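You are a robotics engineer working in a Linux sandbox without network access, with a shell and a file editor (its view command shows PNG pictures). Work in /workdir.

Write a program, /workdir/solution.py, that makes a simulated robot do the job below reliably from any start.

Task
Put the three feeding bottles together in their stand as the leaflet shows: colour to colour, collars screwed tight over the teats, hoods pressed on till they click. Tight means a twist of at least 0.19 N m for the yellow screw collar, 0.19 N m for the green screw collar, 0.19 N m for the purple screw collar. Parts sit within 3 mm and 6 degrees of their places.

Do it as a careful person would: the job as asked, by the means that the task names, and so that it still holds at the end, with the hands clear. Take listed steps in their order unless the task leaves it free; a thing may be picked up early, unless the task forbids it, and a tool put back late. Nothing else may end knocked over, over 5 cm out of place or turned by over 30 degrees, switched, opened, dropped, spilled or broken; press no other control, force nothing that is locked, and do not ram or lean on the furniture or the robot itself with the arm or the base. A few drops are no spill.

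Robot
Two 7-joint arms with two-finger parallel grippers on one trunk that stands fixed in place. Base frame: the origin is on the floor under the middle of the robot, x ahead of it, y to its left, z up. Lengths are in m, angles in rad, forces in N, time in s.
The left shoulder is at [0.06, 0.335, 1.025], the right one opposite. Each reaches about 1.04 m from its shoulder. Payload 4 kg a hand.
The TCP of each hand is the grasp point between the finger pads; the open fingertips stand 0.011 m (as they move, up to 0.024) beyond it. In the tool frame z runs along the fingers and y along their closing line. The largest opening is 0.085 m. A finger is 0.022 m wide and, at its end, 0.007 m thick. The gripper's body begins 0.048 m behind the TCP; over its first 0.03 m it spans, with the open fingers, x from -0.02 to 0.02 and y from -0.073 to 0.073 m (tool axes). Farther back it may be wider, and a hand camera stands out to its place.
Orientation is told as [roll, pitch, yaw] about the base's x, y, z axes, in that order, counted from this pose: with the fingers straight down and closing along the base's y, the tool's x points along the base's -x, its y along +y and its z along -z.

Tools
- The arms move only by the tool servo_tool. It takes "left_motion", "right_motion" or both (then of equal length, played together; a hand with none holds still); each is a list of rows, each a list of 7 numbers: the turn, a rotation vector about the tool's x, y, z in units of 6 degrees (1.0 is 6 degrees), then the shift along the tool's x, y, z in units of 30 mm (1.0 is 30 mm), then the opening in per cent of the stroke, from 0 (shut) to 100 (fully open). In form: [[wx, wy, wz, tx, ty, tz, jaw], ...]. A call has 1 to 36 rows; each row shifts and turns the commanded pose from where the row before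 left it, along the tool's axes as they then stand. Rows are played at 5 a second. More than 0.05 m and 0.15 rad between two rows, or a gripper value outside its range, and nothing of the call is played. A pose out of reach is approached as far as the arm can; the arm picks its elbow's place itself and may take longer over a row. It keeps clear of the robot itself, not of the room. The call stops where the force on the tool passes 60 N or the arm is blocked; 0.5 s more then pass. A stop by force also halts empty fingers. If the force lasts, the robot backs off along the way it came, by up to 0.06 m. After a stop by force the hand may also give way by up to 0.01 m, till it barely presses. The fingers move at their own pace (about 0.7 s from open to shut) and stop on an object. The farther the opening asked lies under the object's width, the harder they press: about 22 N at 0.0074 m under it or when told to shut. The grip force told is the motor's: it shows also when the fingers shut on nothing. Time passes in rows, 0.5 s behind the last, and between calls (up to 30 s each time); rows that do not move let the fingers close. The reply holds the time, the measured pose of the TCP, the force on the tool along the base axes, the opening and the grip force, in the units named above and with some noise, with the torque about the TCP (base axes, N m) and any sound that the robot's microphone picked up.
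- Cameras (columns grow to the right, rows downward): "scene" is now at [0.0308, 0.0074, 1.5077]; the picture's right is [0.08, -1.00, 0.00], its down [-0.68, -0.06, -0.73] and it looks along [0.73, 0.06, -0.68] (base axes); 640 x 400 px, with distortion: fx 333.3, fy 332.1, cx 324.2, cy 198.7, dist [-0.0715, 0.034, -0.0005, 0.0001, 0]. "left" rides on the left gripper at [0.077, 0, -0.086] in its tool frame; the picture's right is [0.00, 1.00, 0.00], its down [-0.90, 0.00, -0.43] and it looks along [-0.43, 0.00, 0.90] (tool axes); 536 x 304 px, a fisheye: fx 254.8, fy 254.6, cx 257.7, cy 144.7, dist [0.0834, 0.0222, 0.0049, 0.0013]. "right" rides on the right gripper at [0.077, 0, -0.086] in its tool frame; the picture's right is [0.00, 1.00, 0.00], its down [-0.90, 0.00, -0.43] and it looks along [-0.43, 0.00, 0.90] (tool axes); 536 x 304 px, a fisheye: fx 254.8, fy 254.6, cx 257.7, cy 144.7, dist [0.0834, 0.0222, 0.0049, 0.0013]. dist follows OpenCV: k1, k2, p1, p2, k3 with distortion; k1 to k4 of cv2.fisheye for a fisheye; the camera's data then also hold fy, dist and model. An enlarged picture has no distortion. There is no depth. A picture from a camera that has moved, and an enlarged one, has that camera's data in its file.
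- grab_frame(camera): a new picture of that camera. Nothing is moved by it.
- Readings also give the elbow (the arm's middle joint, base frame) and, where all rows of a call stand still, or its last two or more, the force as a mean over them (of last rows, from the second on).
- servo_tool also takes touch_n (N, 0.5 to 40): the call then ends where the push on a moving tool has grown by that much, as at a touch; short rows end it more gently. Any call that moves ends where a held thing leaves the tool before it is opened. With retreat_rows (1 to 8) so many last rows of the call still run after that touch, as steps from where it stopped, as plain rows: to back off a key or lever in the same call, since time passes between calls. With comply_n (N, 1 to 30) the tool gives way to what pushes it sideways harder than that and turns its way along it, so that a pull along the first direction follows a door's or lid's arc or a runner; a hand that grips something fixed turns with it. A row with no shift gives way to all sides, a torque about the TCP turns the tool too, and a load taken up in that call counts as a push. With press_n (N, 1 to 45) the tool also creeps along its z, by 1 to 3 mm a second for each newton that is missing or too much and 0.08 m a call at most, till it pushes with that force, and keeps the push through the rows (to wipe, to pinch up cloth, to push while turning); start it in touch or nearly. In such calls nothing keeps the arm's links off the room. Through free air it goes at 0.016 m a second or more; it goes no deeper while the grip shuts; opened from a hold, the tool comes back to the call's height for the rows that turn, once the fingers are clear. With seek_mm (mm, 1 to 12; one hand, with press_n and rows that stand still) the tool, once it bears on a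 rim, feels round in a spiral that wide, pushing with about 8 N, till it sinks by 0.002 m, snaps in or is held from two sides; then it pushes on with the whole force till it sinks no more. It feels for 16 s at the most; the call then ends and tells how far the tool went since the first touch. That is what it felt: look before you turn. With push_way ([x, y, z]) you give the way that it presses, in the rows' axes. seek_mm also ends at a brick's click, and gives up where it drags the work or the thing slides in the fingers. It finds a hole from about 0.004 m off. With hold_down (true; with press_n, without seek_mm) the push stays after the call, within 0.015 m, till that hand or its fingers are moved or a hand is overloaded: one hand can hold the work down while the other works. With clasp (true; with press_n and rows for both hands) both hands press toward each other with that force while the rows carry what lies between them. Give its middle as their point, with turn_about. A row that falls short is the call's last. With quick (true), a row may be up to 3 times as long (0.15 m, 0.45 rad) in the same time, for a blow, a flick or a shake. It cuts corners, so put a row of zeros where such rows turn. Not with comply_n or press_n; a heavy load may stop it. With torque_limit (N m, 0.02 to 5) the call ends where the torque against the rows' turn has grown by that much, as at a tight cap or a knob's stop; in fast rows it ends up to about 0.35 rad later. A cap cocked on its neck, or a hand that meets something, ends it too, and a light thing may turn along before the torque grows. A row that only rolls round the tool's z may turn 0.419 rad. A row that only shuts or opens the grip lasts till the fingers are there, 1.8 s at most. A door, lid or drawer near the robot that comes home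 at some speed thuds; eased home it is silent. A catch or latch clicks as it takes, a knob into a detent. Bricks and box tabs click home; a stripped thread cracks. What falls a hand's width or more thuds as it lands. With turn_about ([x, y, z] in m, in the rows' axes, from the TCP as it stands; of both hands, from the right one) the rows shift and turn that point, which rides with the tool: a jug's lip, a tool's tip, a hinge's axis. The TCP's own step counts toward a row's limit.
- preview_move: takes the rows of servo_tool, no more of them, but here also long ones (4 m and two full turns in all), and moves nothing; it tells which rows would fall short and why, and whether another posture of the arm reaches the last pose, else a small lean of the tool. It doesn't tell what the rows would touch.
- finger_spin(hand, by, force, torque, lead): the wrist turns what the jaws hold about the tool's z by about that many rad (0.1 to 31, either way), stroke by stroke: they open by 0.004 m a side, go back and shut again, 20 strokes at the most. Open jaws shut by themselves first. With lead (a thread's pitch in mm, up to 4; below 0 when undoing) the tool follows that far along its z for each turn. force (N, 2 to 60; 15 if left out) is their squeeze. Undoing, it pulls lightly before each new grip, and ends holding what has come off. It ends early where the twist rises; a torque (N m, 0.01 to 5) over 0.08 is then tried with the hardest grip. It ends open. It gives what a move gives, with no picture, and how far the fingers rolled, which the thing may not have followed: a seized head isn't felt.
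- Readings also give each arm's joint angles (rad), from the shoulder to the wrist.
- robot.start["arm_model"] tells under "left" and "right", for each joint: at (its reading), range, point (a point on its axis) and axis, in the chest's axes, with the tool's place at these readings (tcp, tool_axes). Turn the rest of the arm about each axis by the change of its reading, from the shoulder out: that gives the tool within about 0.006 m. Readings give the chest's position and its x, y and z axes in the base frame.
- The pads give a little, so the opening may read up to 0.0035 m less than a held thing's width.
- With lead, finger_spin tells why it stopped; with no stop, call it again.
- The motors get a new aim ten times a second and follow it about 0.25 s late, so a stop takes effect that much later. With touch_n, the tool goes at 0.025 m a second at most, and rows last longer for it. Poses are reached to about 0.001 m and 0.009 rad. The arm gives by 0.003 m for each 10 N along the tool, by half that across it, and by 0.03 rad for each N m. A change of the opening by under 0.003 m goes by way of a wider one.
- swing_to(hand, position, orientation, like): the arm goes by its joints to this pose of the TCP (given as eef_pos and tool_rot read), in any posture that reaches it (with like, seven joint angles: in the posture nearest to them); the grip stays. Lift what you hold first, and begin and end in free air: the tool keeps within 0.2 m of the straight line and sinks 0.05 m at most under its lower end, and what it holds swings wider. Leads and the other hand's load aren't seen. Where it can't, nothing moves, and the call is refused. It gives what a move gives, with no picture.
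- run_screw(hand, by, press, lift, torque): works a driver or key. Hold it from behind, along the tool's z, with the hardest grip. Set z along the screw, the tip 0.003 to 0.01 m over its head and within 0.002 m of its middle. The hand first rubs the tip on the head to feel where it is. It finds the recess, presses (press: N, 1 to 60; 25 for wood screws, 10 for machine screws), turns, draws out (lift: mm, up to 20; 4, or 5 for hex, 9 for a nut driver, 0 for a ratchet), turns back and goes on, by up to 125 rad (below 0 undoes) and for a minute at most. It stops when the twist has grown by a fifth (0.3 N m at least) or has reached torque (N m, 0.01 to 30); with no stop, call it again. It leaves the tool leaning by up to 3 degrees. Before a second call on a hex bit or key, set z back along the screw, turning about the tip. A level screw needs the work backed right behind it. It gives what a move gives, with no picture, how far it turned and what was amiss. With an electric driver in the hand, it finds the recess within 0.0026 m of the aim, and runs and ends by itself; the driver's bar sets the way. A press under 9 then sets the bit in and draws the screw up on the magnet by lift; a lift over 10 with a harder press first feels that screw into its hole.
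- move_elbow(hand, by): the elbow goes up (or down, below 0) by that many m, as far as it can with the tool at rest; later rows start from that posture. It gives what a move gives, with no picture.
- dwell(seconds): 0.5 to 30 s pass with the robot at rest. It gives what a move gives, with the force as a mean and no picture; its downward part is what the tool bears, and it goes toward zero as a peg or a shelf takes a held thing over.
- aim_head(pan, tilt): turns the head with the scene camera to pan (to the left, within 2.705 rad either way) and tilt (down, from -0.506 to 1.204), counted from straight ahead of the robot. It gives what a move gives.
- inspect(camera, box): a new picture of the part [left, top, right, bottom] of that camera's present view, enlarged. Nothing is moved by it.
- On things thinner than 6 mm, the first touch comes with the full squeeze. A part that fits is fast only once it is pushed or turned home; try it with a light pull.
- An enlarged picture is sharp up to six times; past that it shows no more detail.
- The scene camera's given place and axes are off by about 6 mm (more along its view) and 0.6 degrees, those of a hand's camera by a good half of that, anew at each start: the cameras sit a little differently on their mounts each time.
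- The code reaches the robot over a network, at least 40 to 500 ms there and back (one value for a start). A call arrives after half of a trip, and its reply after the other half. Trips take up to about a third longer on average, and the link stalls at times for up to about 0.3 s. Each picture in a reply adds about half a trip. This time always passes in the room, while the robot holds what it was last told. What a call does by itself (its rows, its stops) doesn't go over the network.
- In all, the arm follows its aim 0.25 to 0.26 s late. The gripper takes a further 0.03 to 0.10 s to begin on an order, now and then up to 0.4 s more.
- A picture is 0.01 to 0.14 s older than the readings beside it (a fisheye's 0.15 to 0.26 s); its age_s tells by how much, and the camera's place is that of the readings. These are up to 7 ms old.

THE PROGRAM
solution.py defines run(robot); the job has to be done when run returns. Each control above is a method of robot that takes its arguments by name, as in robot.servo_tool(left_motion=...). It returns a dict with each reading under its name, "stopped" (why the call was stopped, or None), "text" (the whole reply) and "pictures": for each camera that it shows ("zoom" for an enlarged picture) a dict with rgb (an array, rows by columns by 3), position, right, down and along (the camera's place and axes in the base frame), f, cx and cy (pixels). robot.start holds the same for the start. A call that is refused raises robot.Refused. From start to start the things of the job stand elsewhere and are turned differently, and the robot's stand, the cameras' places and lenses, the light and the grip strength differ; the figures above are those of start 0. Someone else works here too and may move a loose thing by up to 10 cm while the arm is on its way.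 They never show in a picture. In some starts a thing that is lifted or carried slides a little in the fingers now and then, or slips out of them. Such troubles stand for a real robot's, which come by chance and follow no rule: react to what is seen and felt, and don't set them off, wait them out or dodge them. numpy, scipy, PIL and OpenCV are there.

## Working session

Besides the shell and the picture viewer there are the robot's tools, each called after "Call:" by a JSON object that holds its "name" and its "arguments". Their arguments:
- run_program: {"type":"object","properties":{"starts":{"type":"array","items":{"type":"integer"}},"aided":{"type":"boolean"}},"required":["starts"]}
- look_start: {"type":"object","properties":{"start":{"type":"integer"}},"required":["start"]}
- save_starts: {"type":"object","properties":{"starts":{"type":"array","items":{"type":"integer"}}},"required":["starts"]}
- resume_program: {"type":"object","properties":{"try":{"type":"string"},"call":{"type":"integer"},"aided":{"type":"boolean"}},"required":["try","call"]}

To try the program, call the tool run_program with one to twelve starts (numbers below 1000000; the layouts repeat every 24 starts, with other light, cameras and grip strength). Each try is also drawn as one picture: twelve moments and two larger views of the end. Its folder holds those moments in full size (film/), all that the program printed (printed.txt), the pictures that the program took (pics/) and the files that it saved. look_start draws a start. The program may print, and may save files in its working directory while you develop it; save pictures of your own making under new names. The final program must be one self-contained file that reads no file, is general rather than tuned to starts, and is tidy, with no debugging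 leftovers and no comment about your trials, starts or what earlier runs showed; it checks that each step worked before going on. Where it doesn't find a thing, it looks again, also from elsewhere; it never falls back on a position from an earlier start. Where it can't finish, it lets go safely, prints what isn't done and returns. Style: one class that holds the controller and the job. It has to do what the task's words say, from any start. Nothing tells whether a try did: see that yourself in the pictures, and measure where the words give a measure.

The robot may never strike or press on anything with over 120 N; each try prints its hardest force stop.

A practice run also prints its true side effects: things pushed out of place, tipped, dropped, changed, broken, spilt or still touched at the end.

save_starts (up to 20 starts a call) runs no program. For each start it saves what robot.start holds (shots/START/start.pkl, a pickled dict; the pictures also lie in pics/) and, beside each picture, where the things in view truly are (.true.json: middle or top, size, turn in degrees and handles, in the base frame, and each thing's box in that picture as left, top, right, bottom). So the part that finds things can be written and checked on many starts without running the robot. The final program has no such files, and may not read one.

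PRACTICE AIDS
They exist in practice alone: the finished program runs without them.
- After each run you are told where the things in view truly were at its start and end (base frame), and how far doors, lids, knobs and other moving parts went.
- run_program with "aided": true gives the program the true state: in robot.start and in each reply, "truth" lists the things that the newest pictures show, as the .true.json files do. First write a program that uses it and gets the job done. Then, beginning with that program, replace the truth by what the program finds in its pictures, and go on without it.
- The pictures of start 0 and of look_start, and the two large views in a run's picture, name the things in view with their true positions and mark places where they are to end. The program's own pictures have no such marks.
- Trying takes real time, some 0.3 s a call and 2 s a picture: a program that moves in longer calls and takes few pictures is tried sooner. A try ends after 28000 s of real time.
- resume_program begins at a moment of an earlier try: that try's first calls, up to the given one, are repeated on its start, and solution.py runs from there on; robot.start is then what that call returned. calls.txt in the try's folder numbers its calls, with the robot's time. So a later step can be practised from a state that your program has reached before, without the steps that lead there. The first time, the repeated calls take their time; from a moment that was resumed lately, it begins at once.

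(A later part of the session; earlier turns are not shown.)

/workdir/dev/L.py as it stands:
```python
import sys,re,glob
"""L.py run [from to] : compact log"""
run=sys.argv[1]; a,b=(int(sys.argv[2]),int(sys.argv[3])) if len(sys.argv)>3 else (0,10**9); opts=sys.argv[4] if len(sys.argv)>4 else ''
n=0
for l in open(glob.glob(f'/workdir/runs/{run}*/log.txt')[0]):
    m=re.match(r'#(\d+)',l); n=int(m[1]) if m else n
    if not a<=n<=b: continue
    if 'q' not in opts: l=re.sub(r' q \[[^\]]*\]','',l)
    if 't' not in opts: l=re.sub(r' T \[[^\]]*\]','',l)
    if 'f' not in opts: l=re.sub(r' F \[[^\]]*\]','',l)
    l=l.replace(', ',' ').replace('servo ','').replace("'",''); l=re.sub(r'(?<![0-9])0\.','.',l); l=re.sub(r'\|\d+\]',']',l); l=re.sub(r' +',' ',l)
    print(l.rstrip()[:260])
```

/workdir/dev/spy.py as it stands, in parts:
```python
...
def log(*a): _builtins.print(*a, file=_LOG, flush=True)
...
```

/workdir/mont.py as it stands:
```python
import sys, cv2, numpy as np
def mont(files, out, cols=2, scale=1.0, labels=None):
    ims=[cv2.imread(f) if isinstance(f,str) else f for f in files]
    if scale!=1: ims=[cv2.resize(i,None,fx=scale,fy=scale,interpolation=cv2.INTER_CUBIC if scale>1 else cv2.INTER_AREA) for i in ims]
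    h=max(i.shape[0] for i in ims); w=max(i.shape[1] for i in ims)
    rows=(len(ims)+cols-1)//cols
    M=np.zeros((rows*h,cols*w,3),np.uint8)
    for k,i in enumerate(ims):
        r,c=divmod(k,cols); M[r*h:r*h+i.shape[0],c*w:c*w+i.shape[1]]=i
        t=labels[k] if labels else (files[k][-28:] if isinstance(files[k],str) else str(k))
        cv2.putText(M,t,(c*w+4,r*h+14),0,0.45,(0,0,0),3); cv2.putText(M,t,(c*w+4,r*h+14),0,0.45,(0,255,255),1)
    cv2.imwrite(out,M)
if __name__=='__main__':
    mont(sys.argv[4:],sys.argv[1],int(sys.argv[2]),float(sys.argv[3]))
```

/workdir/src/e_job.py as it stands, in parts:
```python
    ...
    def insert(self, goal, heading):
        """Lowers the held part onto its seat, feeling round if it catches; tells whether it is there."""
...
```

```bash
cd /workdir && python3 dev/L.py 019_start13 94 100 f | cut -c1-200;  python3 dev/L.py 019_start7 498 504 f | cut -c1-200; grep -n "NOTE FIT" runs/019_start18/log.txt | tail -11 | cut -c1-150; python3 dev/L.py 019_start2 225 262 f | cut -c1-170
```

```text
#94 inspect {camera: left box: [138 37 378 277]}
LOCATE bottle purple [.646 .506 .904] [. . .] tilt 0 yaw 48.0
#95 [165.8] l n=7 [.6443 .5046 .9917] h16.1 l12.2 r-.2 F [-.1 -.3 -.3] o .0743 g .1 {touch_n: 4}
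#96 [167.1] l n=3 [.6446 .5059 .979] h16.1 l12.2 r-.2 F [.2 .1 .5] o .0743 g .0 {touch_n: 4}
#97 [168.9] l n=1 [.6446 .5055 .979] h16.1 l12.4 r.2 F [.8 .3 .0] o .0556 g 34.2
#98 inspect {camera: left box: [94 31 422 304]}
GRIP bottle [ . -.4 -. ] tilt 0 expected .0
#99 [170.3] l n=3 [.6439 .5062 .9994] h16.1 l12.4 r.2 F [-.4 .6 .1] o .0556 g 34.7
#100 [172.5] l n=6 [.6449 .5043 1.1207] h16.1 l12.3 r-.2 F [-.4 .2 -.6] o .0002 g 26.8 stopped in row 6 (left hand): the held thing left the tool; the commanded pose is now the
PRINT ine 611 in fit
 plan = self.pick(hand part plan.pick self.seat(part.kind colour) self.stack(colour))
 File "solution.py" line 561 in pick
 self.withdraw(hand)
 ~~~~~~~~~~~~~^^^^^^
 File "solution.py" line 530 in withdraw
 self.go(hand *self.climb(hand self.pose(hand)) or [self.pose(hand)] step=.025)
 ~~~~~~~^^^^^^^^^^^^^^^^^^^^^^^^^^^^^^^^^^^^^^^^^^^^^^^^^^^^^^^^^^^^^^^^^^^^^^^^^^^
 File "solution.py" line 255 in go
 raise RuntimeError(f"the {hand} hand was stopped on its way: {self.state[stopped]}")
RuntimeError: the left hand was stopped on its way: stopped in row 6 (left hand): the held thing left the tool; the commanded pose is now the measured one

PRINT clock 172.5 fitted 2 tight set()
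#498 inspect {camera: right box: [173 106 349 282]}
LOCATE hood purple [ .64 -.297 .904] [. . .] tilt 0 yaw 8.0
#499 [949.0] r n=6 [.6376 -.2958 .9419] h-26.2 l30.0 r-.1 F [.6 .5 .3] o .0697 g .0 {touch_n: 4}
#500 [950.4] r n=3 [.6348 -.2946 .933] h-26.2 l30.0 r-.1 F [-.5 .4 -.1] o .0697 g .1 {touch_n: 4}
#501 [952.2] r n=1 [.6348 -.2946 .9332] h-26.2 l30.0 r-.1 F [.0 .2 -.2] o .0556 g 38.6
#502 inspect {camera: right box: [141 87 373 304]}
GRIP hood [ . -.1 . ] tilt 0 expected .0
#503 [953.7] r n=3 [.6347 -.2953 .9535] h-26.2 l30.0 r-.1 F [-.1 .1 -.1] o .0556 g 38.5
#504 [956.1] r n=9 [.6334 -.2934 1.0772] h-26.2 l30.2 r-.2 F [.1 -.1 1.4] o .0001 g 23.3 stopped in row 9 (right hand): the held thing left the tool; the commanded pose is now the
PRINT e 611 in fit
 plan = self.pick(hand part plan.pick self.seat(part.kind colour) self.stack(colour))
 File "solution.py" line 561 in pick
 self.withdraw(hand)
 ~~~~~~~~~~~~~^^^^^^
 File "solution.py" line 530 in withdraw
 self.go(hand *self.climb(hand self.pose(hand)) or [self.pose(hand)] step=.025)
 ~~~~~~~^^^^^^^^^^^^^^^^^^^^^^^^^^^^^^^^^^^^^^^^^^^^^^^^^^^^^^^^^^^^^^^^^^^^^^^^^^^
 File "solution.py" line 255 in go
 raise RuntimeError(f"the {hand} hand was stopped on its way: {self.state[stopped]}")
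RuntimeError: the right hand was stopped on its way: stopped in row 9 (right hand): the held thing left the tool; the commanded pose is now the measured one

PRINT clock 956.1 fitted 9 tight {purple green yellow}
300:NOTE FIT purple collar left cost 0.2 pick [ 0.5128 -0.1009  0.9265 -0.7663  0.1047] put [ 0.5517  0.1099  1.0305 -0.6044  0.1047]
336:NOTE FIT green collar left cost 0.0 pick [ 0.504  -0.009   0.9255 -0.6592  0.    ] put [ 0.557   0.195   1.0295 -0.6236  0.    ]
348:NOTE FIT green collar left cost 0.2 pick [ 0.504  -0.009   0.9255  0.5626  0.    ] put [ 0.557   0.195   1.0295 -0.6236  0.    ]
360:NOTE FIT green collar left cost 12.7 pick [ 0.5039 -0.0055  0.9273 -1.5318  0.2094] put [ 0.5546  0.1975  1.0313 -0.7982  0.2094]
372:NOTE FIT green collar left cost 19.3 pick [ 0.504  -0.009   0.9255  0.5626  0.    ] put [ 0.557   0.195   1.0295 -0.6236  0.    ]
384:NOTE FIT green collar right cost 25.9 pick [ 0.5015 -0.0073  0.9282 -0.5884  0.4189] put [0.5549 0.1928 1.0322 0.8175 0.4189]
397:NOTE FIT green collar left cost 35.8 pick [ 0.504  -0.009   0.9255  0.5626  0.    ] put [ 0.557   0.195   1.0295 -0.6236  0.    ]
410:NOTE FIT green collar left cost 41.4 pick [ 0.5039 -0.0055  0.9273 -1.5318  0.2094] put [ 0.5546  0.1975  1.0313 -0.7982  0.2094]
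422:NOTE FIT green collar left cost 49.2 pick [ 0.504  -0.009   0.9255 -0.4846  0.    ] put [ 0.557   0.195   1.0295 -0.6236  0.    ]
434:NOTE FIT green collar left cost 57.6 pick [ 0.504  -0.009   0.9255  0.5626  0.    ] put [ 0.557   0.195   1.0295 -0.6236  0.    ]
446:NOTE FIT green collar left cost 63.2 pick [ 0.5039 -0.0055  0.9273 -1.5318  0.2094] put [ 0.5546  0.1975  1.0313 -0.7982  0.2094]
#225 [369.6] r n=6 [.492 .1046 1.1186] h46.0 l25.0 r.0 F [.7 .5 1.1] o .068 g .1
#226 inspect {camera: right box: [201 12 306 117]}
LOCATE collar yellow [.559 .178 1.0075] [ .1753 -.0683 .0052] tilt 0 yaw 12.0
NOTE FIT purple collar right cost .2 pick [ .5267 -.2049 .9273 .2718 .2094] put [.5571 .0001 1.0313 .5931 .2094]
#227 [374.3] r n=11 [.4893 -.21 1.1245] h15.4 l9.9 r-.1 F [.1 -.1 -.2] o .068 g .0
#228 grab_frame {camera: right}
#229 inspect {camera: right box: [224 54 299 129]}
LOCATE collar purple [ .53 -.204 .9035] [. . .] tilt 0 yaw -90.0
#230 [376.4] r n=1 [.5265 -.2054 1.1165] h15.5 l11.8 r-.0 F [1.0 -.1 .3] o .068 g .1
#231 [383.7] r n=11 [.5246 -.2067 .9575] h15.4 l12.0 r.1 F [.2 -.7 .3] o .068 g .0 {touch_n: 4}
#232 inspect {camera: right box: [178 95 332 249]}
LOCATE collar purple [ .53 -.204 .9035] [. . .] tilt 0 yaw -90.0
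#233 [385.3] r n=3 [.5275 -.2045 .9398] h15.5 l12.0 r.1 F [-.5 -.6 -.2] o .068 g .1 {touch_n: 4}
#234 [386.6] r n=3 [.5291 -.2044 .9263] h15.4 l12.0 r.1 F [.0 -.6 -.9] o .068 g .1 {touch_n: 4}
#235 [388.1] r n=1 [.529 -.2044 .9264] h15.4 l12.0 r.1 F [.3 -.3 -.4] o .0555 g 37.1
#236 inspect {camera: right box: [174 119 341 286]}
GRIP collar [ .2 -.2 -1. ] tilt 0 expected .0
#237 [389.3] r n=3 [.5284 -.2066 .9452] h15.4 l12.0 r.1 F [-1.0 .4 .0] o .0555 g 36.2
#238 [391.9] r n=9 [.5284 -.2055 1.1237] h15.5 l12.0 r.1 F [.1 .2 -.5] o .0555 g 36.7
#239 [394.0] r n=7 [.4976 -.0401 1.1196] h34.0 l10.2 r-.1 F [-.8 -.2 -.5] o .0555 g 36.7
#240 inspect {camera: right box: [177 0 338 160]}
LOCATE teat None [.56 .002 1.012] [. . .] tilt 0 yaw -44.0
#241 inspect {camera: right box: [173 120 341 288]}
GRIP collar [ .2 -.7 .2] tilt 2 expected 1.8
#242 [395.2] r n=2 [.5568 .0006 1.1217] h34.1 l11.6 r-.0 F [-1.1 -.1 -.3] o .0555 g 36.4
#243 [398.6] r n=6 [.5606 .0006 1.0581] h34.1 l12.3 r.1 F [-.1 -.1 -.7] o .0555 g 36.5 {touch_n: 4}
#244 inspect {camera: right box: [173 120 341 288]}
GRIP collar [.1 .4 .7] tilt 0 expected .3
#245 [399.8] r n=2 [.5589 .0012 1.0497] h34.1 l12.3 r.1 F [.0 -1.5 .3] o .0555 g 36.8 {touch_n: 4}
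#246 [400.8] r n=2 [.5588 .0014 1.0444] h34.0 l12.2 r.1 F [-.5 .3 -.5] o .0555 g 36.8 {touch_n: 4}
#247 [404.0] r n=13 [.5593 .0027 1.03] h34.0 l12.3 r.1 F [1.1 -.3 1.2] o .0555 g 36.9 {touch_n: 3} stopped in row 13 (right hand): the force on the tool changed by as muc
#248 inspect {camera: right box: [173 120 341 288]}
GRIP collar [-.5 .1 .5] tilt 0 expected .3
#249 [405.1] r n=1 [.5593 .0026 1.03] h34.0 l12.3 r.1 F [-.7 -.5 -.2] o .0682 g .0
#250 [406.5] r n=4 [.5589 .0038 1.0612] h34.0 l12.3 r.1 F [.5 -.7 .2] o .0682 g .0
#251 [407.6] r n=3 [.5603 .0018 1.1195] h34.1 l12.3 r.0 F [.7 .0 .0] o .0682 g .0
#252 [409.3] r n=5 [.5022 -.0317 1.1194] h34.1 l10.1 r-.2 F [.0 .1 .0] o .0682 g .1
#253 inspect {camera: right box: [204 7 321 125]}
LOCATE collar purple [.56 .003 1.0075] [-.3015 -.325 -.6059] tilt 0 yaw -71.0
NOTE FIT green collar left cost .1 pick [ .4819 -.1098 .9275 -.8119 .1047] put [ .5597 .092 1.0305 -.6277 .1047]
#254 [415.3] r n=16 [.3386 -.6331 1.2195] h-30.0 l.1 r-.2 F [.4 -.6 .1] o .0682 g .0
#255 [420.0] l n=21 [.4469 -.0738 1.1183] h-46.4 l5.1 r-.0 F [.6 -.1 -.1] o .0689 g .0
#256 grab_frame {camera: left}
#257 inspect {camera: left box: [217 28 296 107]}
LOCATE collar green [ .483 -.111 .9045] [. . .] tilt 0 yaw .0
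#258 [422.2] l n=2 [.4816 -.1109 1.1214] h-46.5 l8.8 r-.1 F [.0 -.4 .2] o .0689 g .1
#259 [429.8] l n=12 [.4816 -.1074 .9594] h-46.5 l6.1 r-.2 F [.2 -.9 1.1] o .0684 g .1 {touch_n: 4}
#260 inspect {camera: left box: [182 91 337 246]}
LOCATE collar green [ .483 -.111 .9045] [. . .] tilt 0 yaw .0
#261 [431.5] l n=4 [.4824 -.1097 .9373] h-46.5 l6.1 r-.2 F [-.5 .3 -.8] o .0684 g .0 {touch_n: 4}
#262 [432.6] l n=2 [.482 -.1099 .9277] h-46.5 l6.1 r-.2 F [.3 .1 -.4] o .0684 g .0 {touch_n: 4}
```

```bash
cd /workdir && cat > dev/pics.py <<'E'
"""pics.py run n1 n2 ... : montage of the pictures taken at these logged call numbers (a-b for ranges)"""
import sys,glob,re,os; sys.path.insert(0,'/workdir')
from mont import mont
def files(run):
    d=glob.glob(f'/workdir/runs/{run}*')[0]
    fs=[f for f in sorted(glob.glob(d+'/pics/*.png'),key=lambda f:int(os.path.basename(f).split('_')[0])) if not os.path.basename(f).startswith('000')]
    ns=[int(m) for m in re.findall(r'#(\d+) (?:grab_frame|inspect) \{',open(d+'/log.txt').read())]
    return dict(zip(ns,fs))
if __name__=='__main__':
    out=[];lab=[]
    for a in sys.argv[3:]:
        if 'start' in a: F=files(a); run=a; continue
        lo,hi=map(int,(a.split('-')*2)[:2])
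        for n in F:
            if lo<=n<=hi: out.append(F[n]); lab.append(f'{run} #{n}')
    mont(out,'/workdir/view/b.png',int(sys.argv[1]),float(sys.argv[2]),lab)
E
python3 dev/pics.py 4 0.8 019_start2 256-272 019_start18 268-273; python3 dev/L.py 019_start2 262 272 f | cut -c1-170;  python3 dev/L.py 019_start18 266 300 ft | grep -A1 -B1 "stopped" | cut -c1-170; grep -h "NOTE stroke" runs/019_start{3,4,6,7,10,11,21,22,23}/log.txt | wc -l
```

```text
#262 [432.6] l n=2 [.482 -.1099 .9277] h-46.5 l6.1 r-.2 F [.3 .1 -.4] o .0684 g .0 {touch_n: 4}
#263 [434.1] l n=1 [.4819 -.1094 .9277] h-46.3 l5.9 r.3 F [-.4 .2 .0] o .056 g 36.4
#264 inspect {camera: left box: [173 115 341 283]}
GRIP collar [-. .2 -. ] tilt 0 expected .0
#265 [435.4] l n=3 [.4823 -.1086 .9491] h-46.4 l6.2 r.1 F [.7 .8 -1.3] o .056 g 36.8
#266 [437.9] l n=9 [.4823 -.1104 1.1199] h-46.5 l8.7 r.1 F [1.2 -.8 -2.1] o .056 g 37.0
#267 [440.3] l n=9 [.5063 .1277 1.1204] h-36.0 l5.8 r.5 F [.7 -.9 .6] o .056 g 37.0
#268 inspect {camera: left box: [170 0 335 164]}
LOCATE teat None [.561 .091 1.012] [. . .] tilt 0 yaw -171.0
#269 inspect {camera: left box: [173 115 341 283]}
GRIP collar [ 1.2 -.4 .8] tilt 17 expected .3 SLID
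#270 [441.7] l n=2 [.5584 .0946 1.1133] h-36.0 l5.4 r-.6 F [-.1 .3 -.7] o .056 g 37.2
#271 [443.1] l n=5 [.5578 .0936 1.1066] h-35.9 l6.1 r.5 F [1.0 -.4 -.7] o .056 g 36.8 {touch_n: 4} stopped in row 2 (left hand): the force on the tool changed by as much 
#272 [443.9] l n=1 [.5573 .0953 1.1205] h-35.9 l5.4 r-.2 F [.3 .3 -2.3] o .056 g 36.7
#267 [533.4] l n=3 [.5042 -.0091 .937] h-37.4 l-.1 r-.0 F [.2 .1 -.2] T [-.01 .04 -.02] o .068 g .0 {touch_n: 4}
#268 [535.1] l n=3 [.504 -.0084 .9285] h-37.4 l-.1 r-.1 F [.2 -.2 1.6] T [.06 .0 .01] o .068 g .0 {touch_n: 4} stopped in row 3 (left hand): the force on the tool changed
#269 [537.8] l n=9 [.505 -.0071 1.1205] h-37.4 l.0 r.0 F [-.1 -.7 -.4] T [.01 .02 .0] o .068 g .0
--
#285 [582.7] l n=4 [.5048 -.0059 .938] h-87.8 l11.9 r-.2 F [.6 .0 -.4] T [.0 .01 .0] o .068 g .0 {touch_n: 4}
#286 [584.2] l n=3 [.5039 -.0065 .9307] h-87.8 l11.9 r-.1 F [.4 .5 1.3] T [-.03 .02 .01] o .068 g .3 {touch_n: 4} stopped in row 3 (left hand): the force on the tool chan
#287 [587.0] l n=9 [.5022 -.0055 1.1207] h-87.8 l12.0 r-.2 F [.8 .7 -.4] T [.02 .02 -.06] o .068 g .0
--
#294 [607.8] l n=3 [.5035 -.0095 .9368] h32.2 l.3 r-.1 F [-.1 -.2 -.4] T [.01 .01 .02] o .068 g .0 {touch_n: 4}
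#295 [609.6] l n=3 [.5037 -.0101 .9285] h32.2 l.3 r-.1 F [1.0 .7 1.8] T [.03 .03 -.03] o .068 g .3 {touch_n: 4} stopped in row 3 (left hand): the force on the tool change
#296 [612.3] l n=9 [.5031 -.0092 1.1198] h32.2 l.3 r-.0 F [-.1 -.6 -.9] T [.01 .04 .0] o .068 g .1
122
```

View /workdir/view/b.png

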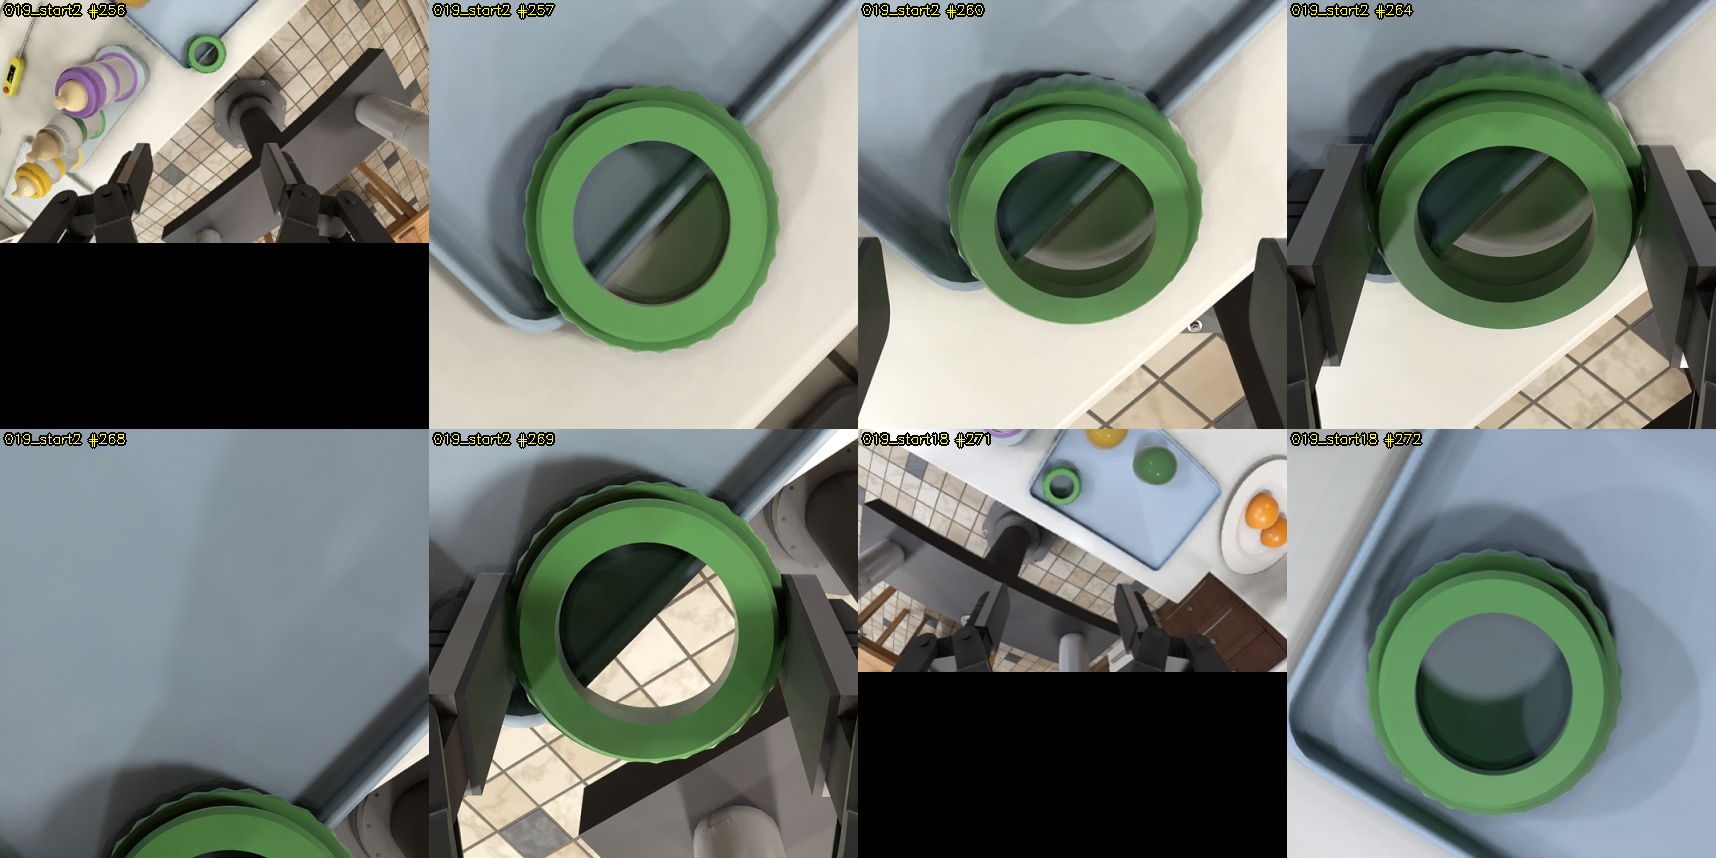

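```bash
cd /workdir && for r in 4 6 23 22 7; do echo == $r; awk '/NOTE FIT/{if(n>1)print s, n, first; s=$3" "$4" "$5; n=0; first=""} /touch_n.: 3/{n++; if(first=="")first=$1} /swing/{if(n>1)print s,n,first; n=-9} END{if(n>1)print s,n,first}' runs/019_start$r/log.txt; done
```

```text
== 4
yellow bottle left 3 #55
green bottle left 8 #119
purple teat left 2 #215
purple collar right 2 #302
green collar right 2 #334
== 6
green bottle left 6 #57
yellow bottle left 8 #109
purple bottle left 3 #178
green collar left 2 #323
== 23
purple bottle left 2 #55
yellow bottle left 5 #87
green bottle left 2 #134
yellow collar left 3 #247
== 22
yellow bottle left 2 #82
== 7
yellow teat left 5 #136
yellow collar right 2 #292
```

```bash
cd /workdir && ls && cat build.sh && wc -l src/* dev/* && cat src/a_head.py
```

```text
__pycache__
build.sh
dev
layouts.py
mont.py
old
pics
runs
shots
showlog.py
solution.py
src
start0
view
#!/bin/bash
cd /workdir
case $1 in
aided) cat src/a_head.py src/c_move.py src/d_see.py src/e_job.py dev/spy.py dev/aided.py > solution.py;;
esac
python3 -m py_compile solution.py && wc -l solution.py
  188 src/a_head.py
  284 src/c_move.py
   38 src/d_see.py
  289 src/e_job.py
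   12 dev/L.py
   67 dev/aided.py
   21 dev/c1.py
   27 dev/c2.py
   57 dev/collect.py
   17 dev/data.py
   16 dev/pics.py
   29 dev/plan1.py
   23 dev/plan2.py
   41 dev/spy.py
    4 dev/sub.py
   44 dev/t1.py
   21 dev/t2.py
   19 dev/t3.py
   11 dev/t4.py
 1208 total
"""Puts three feeding bottles together in their stand, guided by the two hand cameras.

A hand's pose is [x, y, z, heading, lean]: the fingers close along a level line, the camera is on the
side that the heading points to, and the lean tips the fingers from straight down toward that side.
"""
from itertools import product
from types import SimpleNamespace

import cv2
import numpy as np
from scipy.ndimage import gaussian_filter1d, map_coordinates
from scipy.optimize import least_squares
from scipy.spatial import ConvexHull
from scipy.spatial.transform import Rotation

DEG = np.pi / 180
UP = np.array([0.0, 0.0, 1.0])
HANDS = ("left", "right")
SIDE = {"left": 1, "right": -1}
OTHER = {"left": "right", "right": "left"}
COLOURS = ("yellow", "green", "purple")
KINDS = ("bottle", "teat", "collar", "hood")

SHOULDER = np.array([0.06, 0.335, 1.025])
UPPER_ARM, FOREARM, WRIST_TO_TCP = 0.4208, 0.3143, 0.3095
STROKE = 0.085
CAMERA = np.array([0.077, 0.0, -0.086])
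CAMERA_AXES = Rotation.from_euler("zy", [90, -25.5], degrees=True).as_matrix()
TOOL_AT_ZERO = np.diag([-1.0, 1.0, -1.0])

RING_SPACING, RING_HEIGHT, HOLE_FLOOR, TRAY_FLOOR = 0.088, 0.0305, 0.008, 0.004
TRAVEL_HEIGHT, PARK_HEIGHT = 0.22, 0.32
LEANS = np.arange(0, 49, 6) * DEG
THREAD_PITCH = 0.003
TWIST_AIM = 0.27

# bulk: (radius, top) of cylinders that enclose the part; width and opening: of the fingers when shut on it and
# when approaching; pads: the heights between which they hold it; seat: its foot over the bottle's when set on;
# entry: how far over its seat the fit gets close.
PARTS = {
    "bottle": SimpleNamespace(bulk=[(0.028, 0.092), (0.022, 0.108)], width=0.056, opening=0.074,
                              pads=(0.054, 0.082), seat=0.0, entry=0.0225),
    "teat": SimpleNamespace(bulk=[(0.021, 0.007), (0.016, 0.028), (0.007, 0.044)], width=0.032, opening=0.050,
                            pads=(0.0085, 0.019), seat=0.104, entry=0.004),
    "collar": SimpleNamespace(bulk=[(0.028, 0.021)], width=0.056, opening=0.068,
                              pads=(0.002, 0.013), seat=0.0995, entry=0.012),
    "hood": SimpleNamespace(bulk=[(0.028, 0.036), (0.018, 0.046)], width=0.056, opening=0.070,
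                            pads=(0.005, 0.019), seat=0.109, entry=0.008),
}
COLLAR_HOME = 0.0955


def axes(heading, lean):
    """The tool's axes as columns; the angles may be arrays."""
    heading, lean = np.broadcast_arrays(heading, lean)
    ch, sh, cl, sl = np.cos(heading), np.sin(heading), np.cos(lean), np.sin(lean)
    rows = [[cl * ch, sh, sl * ch], [cl * sh, -ch, sl * sh], [sl, 0 * sl, -cl]]
    return np.moveaxis(np.array(rows), (0, 1), (-2, -1))


def level(heading):
    return np.stack([np.cos(heading), np.sin(heading), 0 * heading], -1)


def middle(part):
    return part.foot + part.axis * PARTS[part.kind].bulk[-1][1] / 2


def dot(a, b):
    return np.sum(a * b, -1)


def lifted(pose, by):
    return pose + np.array([0, 0, by, 0, 0])


def at_height(pose, z):
    pose = np.array(pose, float)
    pose[..., 2] = z
    return pose


def excess(value, limit, unit):
    """A cost that grows once the value is over its limit."""
    return (np.maximum(value - limit, 0) / unit) ** 2


def fingertip(opening):
    """How far the fingertips stand beyond the TCP."""
    return np.interp(opening, [0, 0.032, 0.056, 0.072, STROKE], [0.024, 0.0232, 0.020, 0.016, 0.011])


def hand_boxes(opening):
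    """Boxes (low corner, high corner) in the tool frame that enclose the hand."""
    gap, tip = opening / 2, fingertip(opening)
    link = 0.060 + 0.15 * opening
    finger = [((-0.011, gap, tip - 0.006), (0.011, gap + 0.007, tip)),
              ((-0.011, gap, tip - 0.040), (0.011, gap + 0.0135, tip - 0.006)),
              ((-0.015, gap, tip - 0.055), (0.015, gap + 0.031, tip - 0.040)),
              ((-0.019, 0.020, -0.085), (0.019, max(link, gap + 0.031), tip - 0.055))]
    mirrored = [((a[0], -b[1], a[2]), (b[0], -a[1], b[2])) for a, b in finger]
    rest = [((-0.019, -0.020, -0.100), (0.019, 0.020, -0.046)),
            ((-0.035, -0.035, -0.200), (0.035, 0.035, -0.097)),
            ((-0.054, -0.016, -0.116), (-0.030, 0.016, -0.079)),
            ((0.035, -0.006, -0.120), (0.068, 0.006, -0.100)),
            ((0.066, -0.012, -0.110), (0.094, 0.012, -0.079)),
            ((0.035, -0.045, -0.162), (0.080, 0.045, -0.135)),
            ((-0.042, -0.042, -0.350), (0.042, 0.042, -0.200))]
    return np.array(finger + mirrored + rest)


def hand_points(opening):
    """Points on the edges of the hand's boxes, in the tool frame."""
    points = []
    for low, high in hand_boxes(opening):
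        spacing = 0.015 if high[2] > -0.09 else 0.03
        ticks = [np.linspace(a, b, int((b - a) / spacing) + 2) for a, b in zip(low, high)]
        grid = np.array(list(product(*ticks)))
        points.append(grid[(np.isclose(grid, low) | np.isclose(grid, high)).sum(1) >= 2])
    return np.concatenate(points)


def placed(points, poses):
    """Tool-frame points in the base frame, for each pose."""
    return poses[..., None, :3] + points @ np.swapaxes(axes(poses[..., 3], poses[..., 4]), -1, -2)


def grasp_poses(foot, pads, width, heading, lean):
    """Poses that hold an upright round part with the pads' lowest corner at pads[0] above its foot."""
    heading, lean = np.broadcast_arrays(heading, lean)
    half, slope = (pads[1] - pads[0]) / 2, np.tan(np.maximum(lean, 1e-3))
    ahead = np.minimum(half / slope, 0.022 / np.cos(lean) - half * slope)
    corner = foot + pads[0] * UP - level(heading) * ((ahead - half * slope) / 2)[..., None]
    tcp = corner - axes(heading, lean) @ np.array([-0.011, 0, fingertip(width)])
    return np.concatenate([tcp, heading[..., None], lean[..., None]], -1)


def bearing(hand, point):
    return np.arctan2(point[1] - SIDE[hand] * SHOULDER[1], point[0] - SHOULDER[0])


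def posture(hand, poses, flipped=False):
    """Joint angles with the elbow up (the wrist bent the other way if flipped), and the wrist from the shoulder."""
    mirror = np.array([1, SIDE[hand], 1])
    tool = axes(poses[..., 3], poses[..., 4])
    x, z = tool[..., 0] * mirror, tool[..., 2] * mirror
    wrist = poses[..., :3] * mirror - WRIST_TO_TCP * z - SHOULDER
    span, turn = np.linalg.norm(wrist, axis=-1), np.arctan2(wrist[..., 1], wrist[..., 0])
    elbow = np.arccos(np.clip((span ** 2 - UPPER_ARM ** 2 - FOREARM ** 2) / (2 * UPPER_ARM * FOREARM), -1, 1))
    rise = np.arcsin(wrist[..., 2] / span) + np.arctan2(FOREARM * np.sin(elbow), UPPER_ARM + FOREARM * np.cos(elbow))
    forearm = level(turn) * np.cos(rise - elbow)[..., None] + UP * np.sin(rise - elbow)[..., None]
    across = level(turn + np.pi / 2)
    under = np.cross(across, forearm)
    sign = -1 if flipped else 1
    twist = np.arctan2(sign * dot(z, across), sign * dot(z, under))
    hinge = across * np.cos(twist)[..., None] - under * np.sin(twist)[..., None]
    roll = np.arctan2(-dot(x, hinge), -dot(x, np.cross(hinge, z)))
    bend = sign * np.arccos(np.clip(dot(z, forearm), -1, 1))
    return np.stack([-turn, np.pi / 2 - rise, 0 * turn, elbow, twist, bend, roll], -1), wrist


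def strain(hand, poses, flipped=False):
    """How awkward the poses are for the arm: 0 where they are easy, infinite where they are out of reach."""
    joints, wrist = posture(hand, poses, flipped)
    span, out = np.linalg.norm(wrist, axis=-1), np.hypot(wrist[..., 0], wrist[..., 1])
    twist, bend, roll = np.moveaxis(np.abs(joints[..., 4:]), -1, 0)
    cost = (excess(span, 0.69, 0.02) + excess(-out, -0.37, 0.1 if flipped else 0.035) + excess(-bend, -0.6, 0.2) + excess(bend, 1.85, 0.1)
            + excess(twist, 1.2, 0.5) + excess(roll, 1.6, 0.5))
    able = (span < 0.725) & (span > 0.27) & (bend > 0.25) & (bend < 1.98) & (twist < 2.3) & (roll < 2.5)
    return np.where(able, cost, np.inf)


def raised(hand, poses, z):
    """The poses at that height, leaning as much more as the arm needs to reach them."""
    poses = np.repeat(np.array(poses, float)[None], 13, 0)
    more = np.arange(13).reshape(-1, *[1] * (poses.ndim - 2))
    poses[..., 2] = z
    poses[..., 4] += 3 * DEG * more
    best = np.argmin(np.minimum(strain(hand, poses), 1e3) + 0.5 * more, 0)
    return np.take_along_axis(poses, best[None, ..., None], 0)[0]


def fisheye(seen, lens):
    """The pixels at which points, given in the camera's axes, appear in its whole view."""
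    out = np.maximum(np.hypot(seen[..., 0], seen[..., 1]), 1e-9)
    angle = np.arctan2(out, seen[..., 2])
    radius = angle * np.polyval([*lens["dist"][::-1], 1], angle ** 2)
    return seen[..., :2] * (radius / out)[..., None] * [lens["f"], lens["fy"]] + [lens["cx"], lens["cy"]]
```

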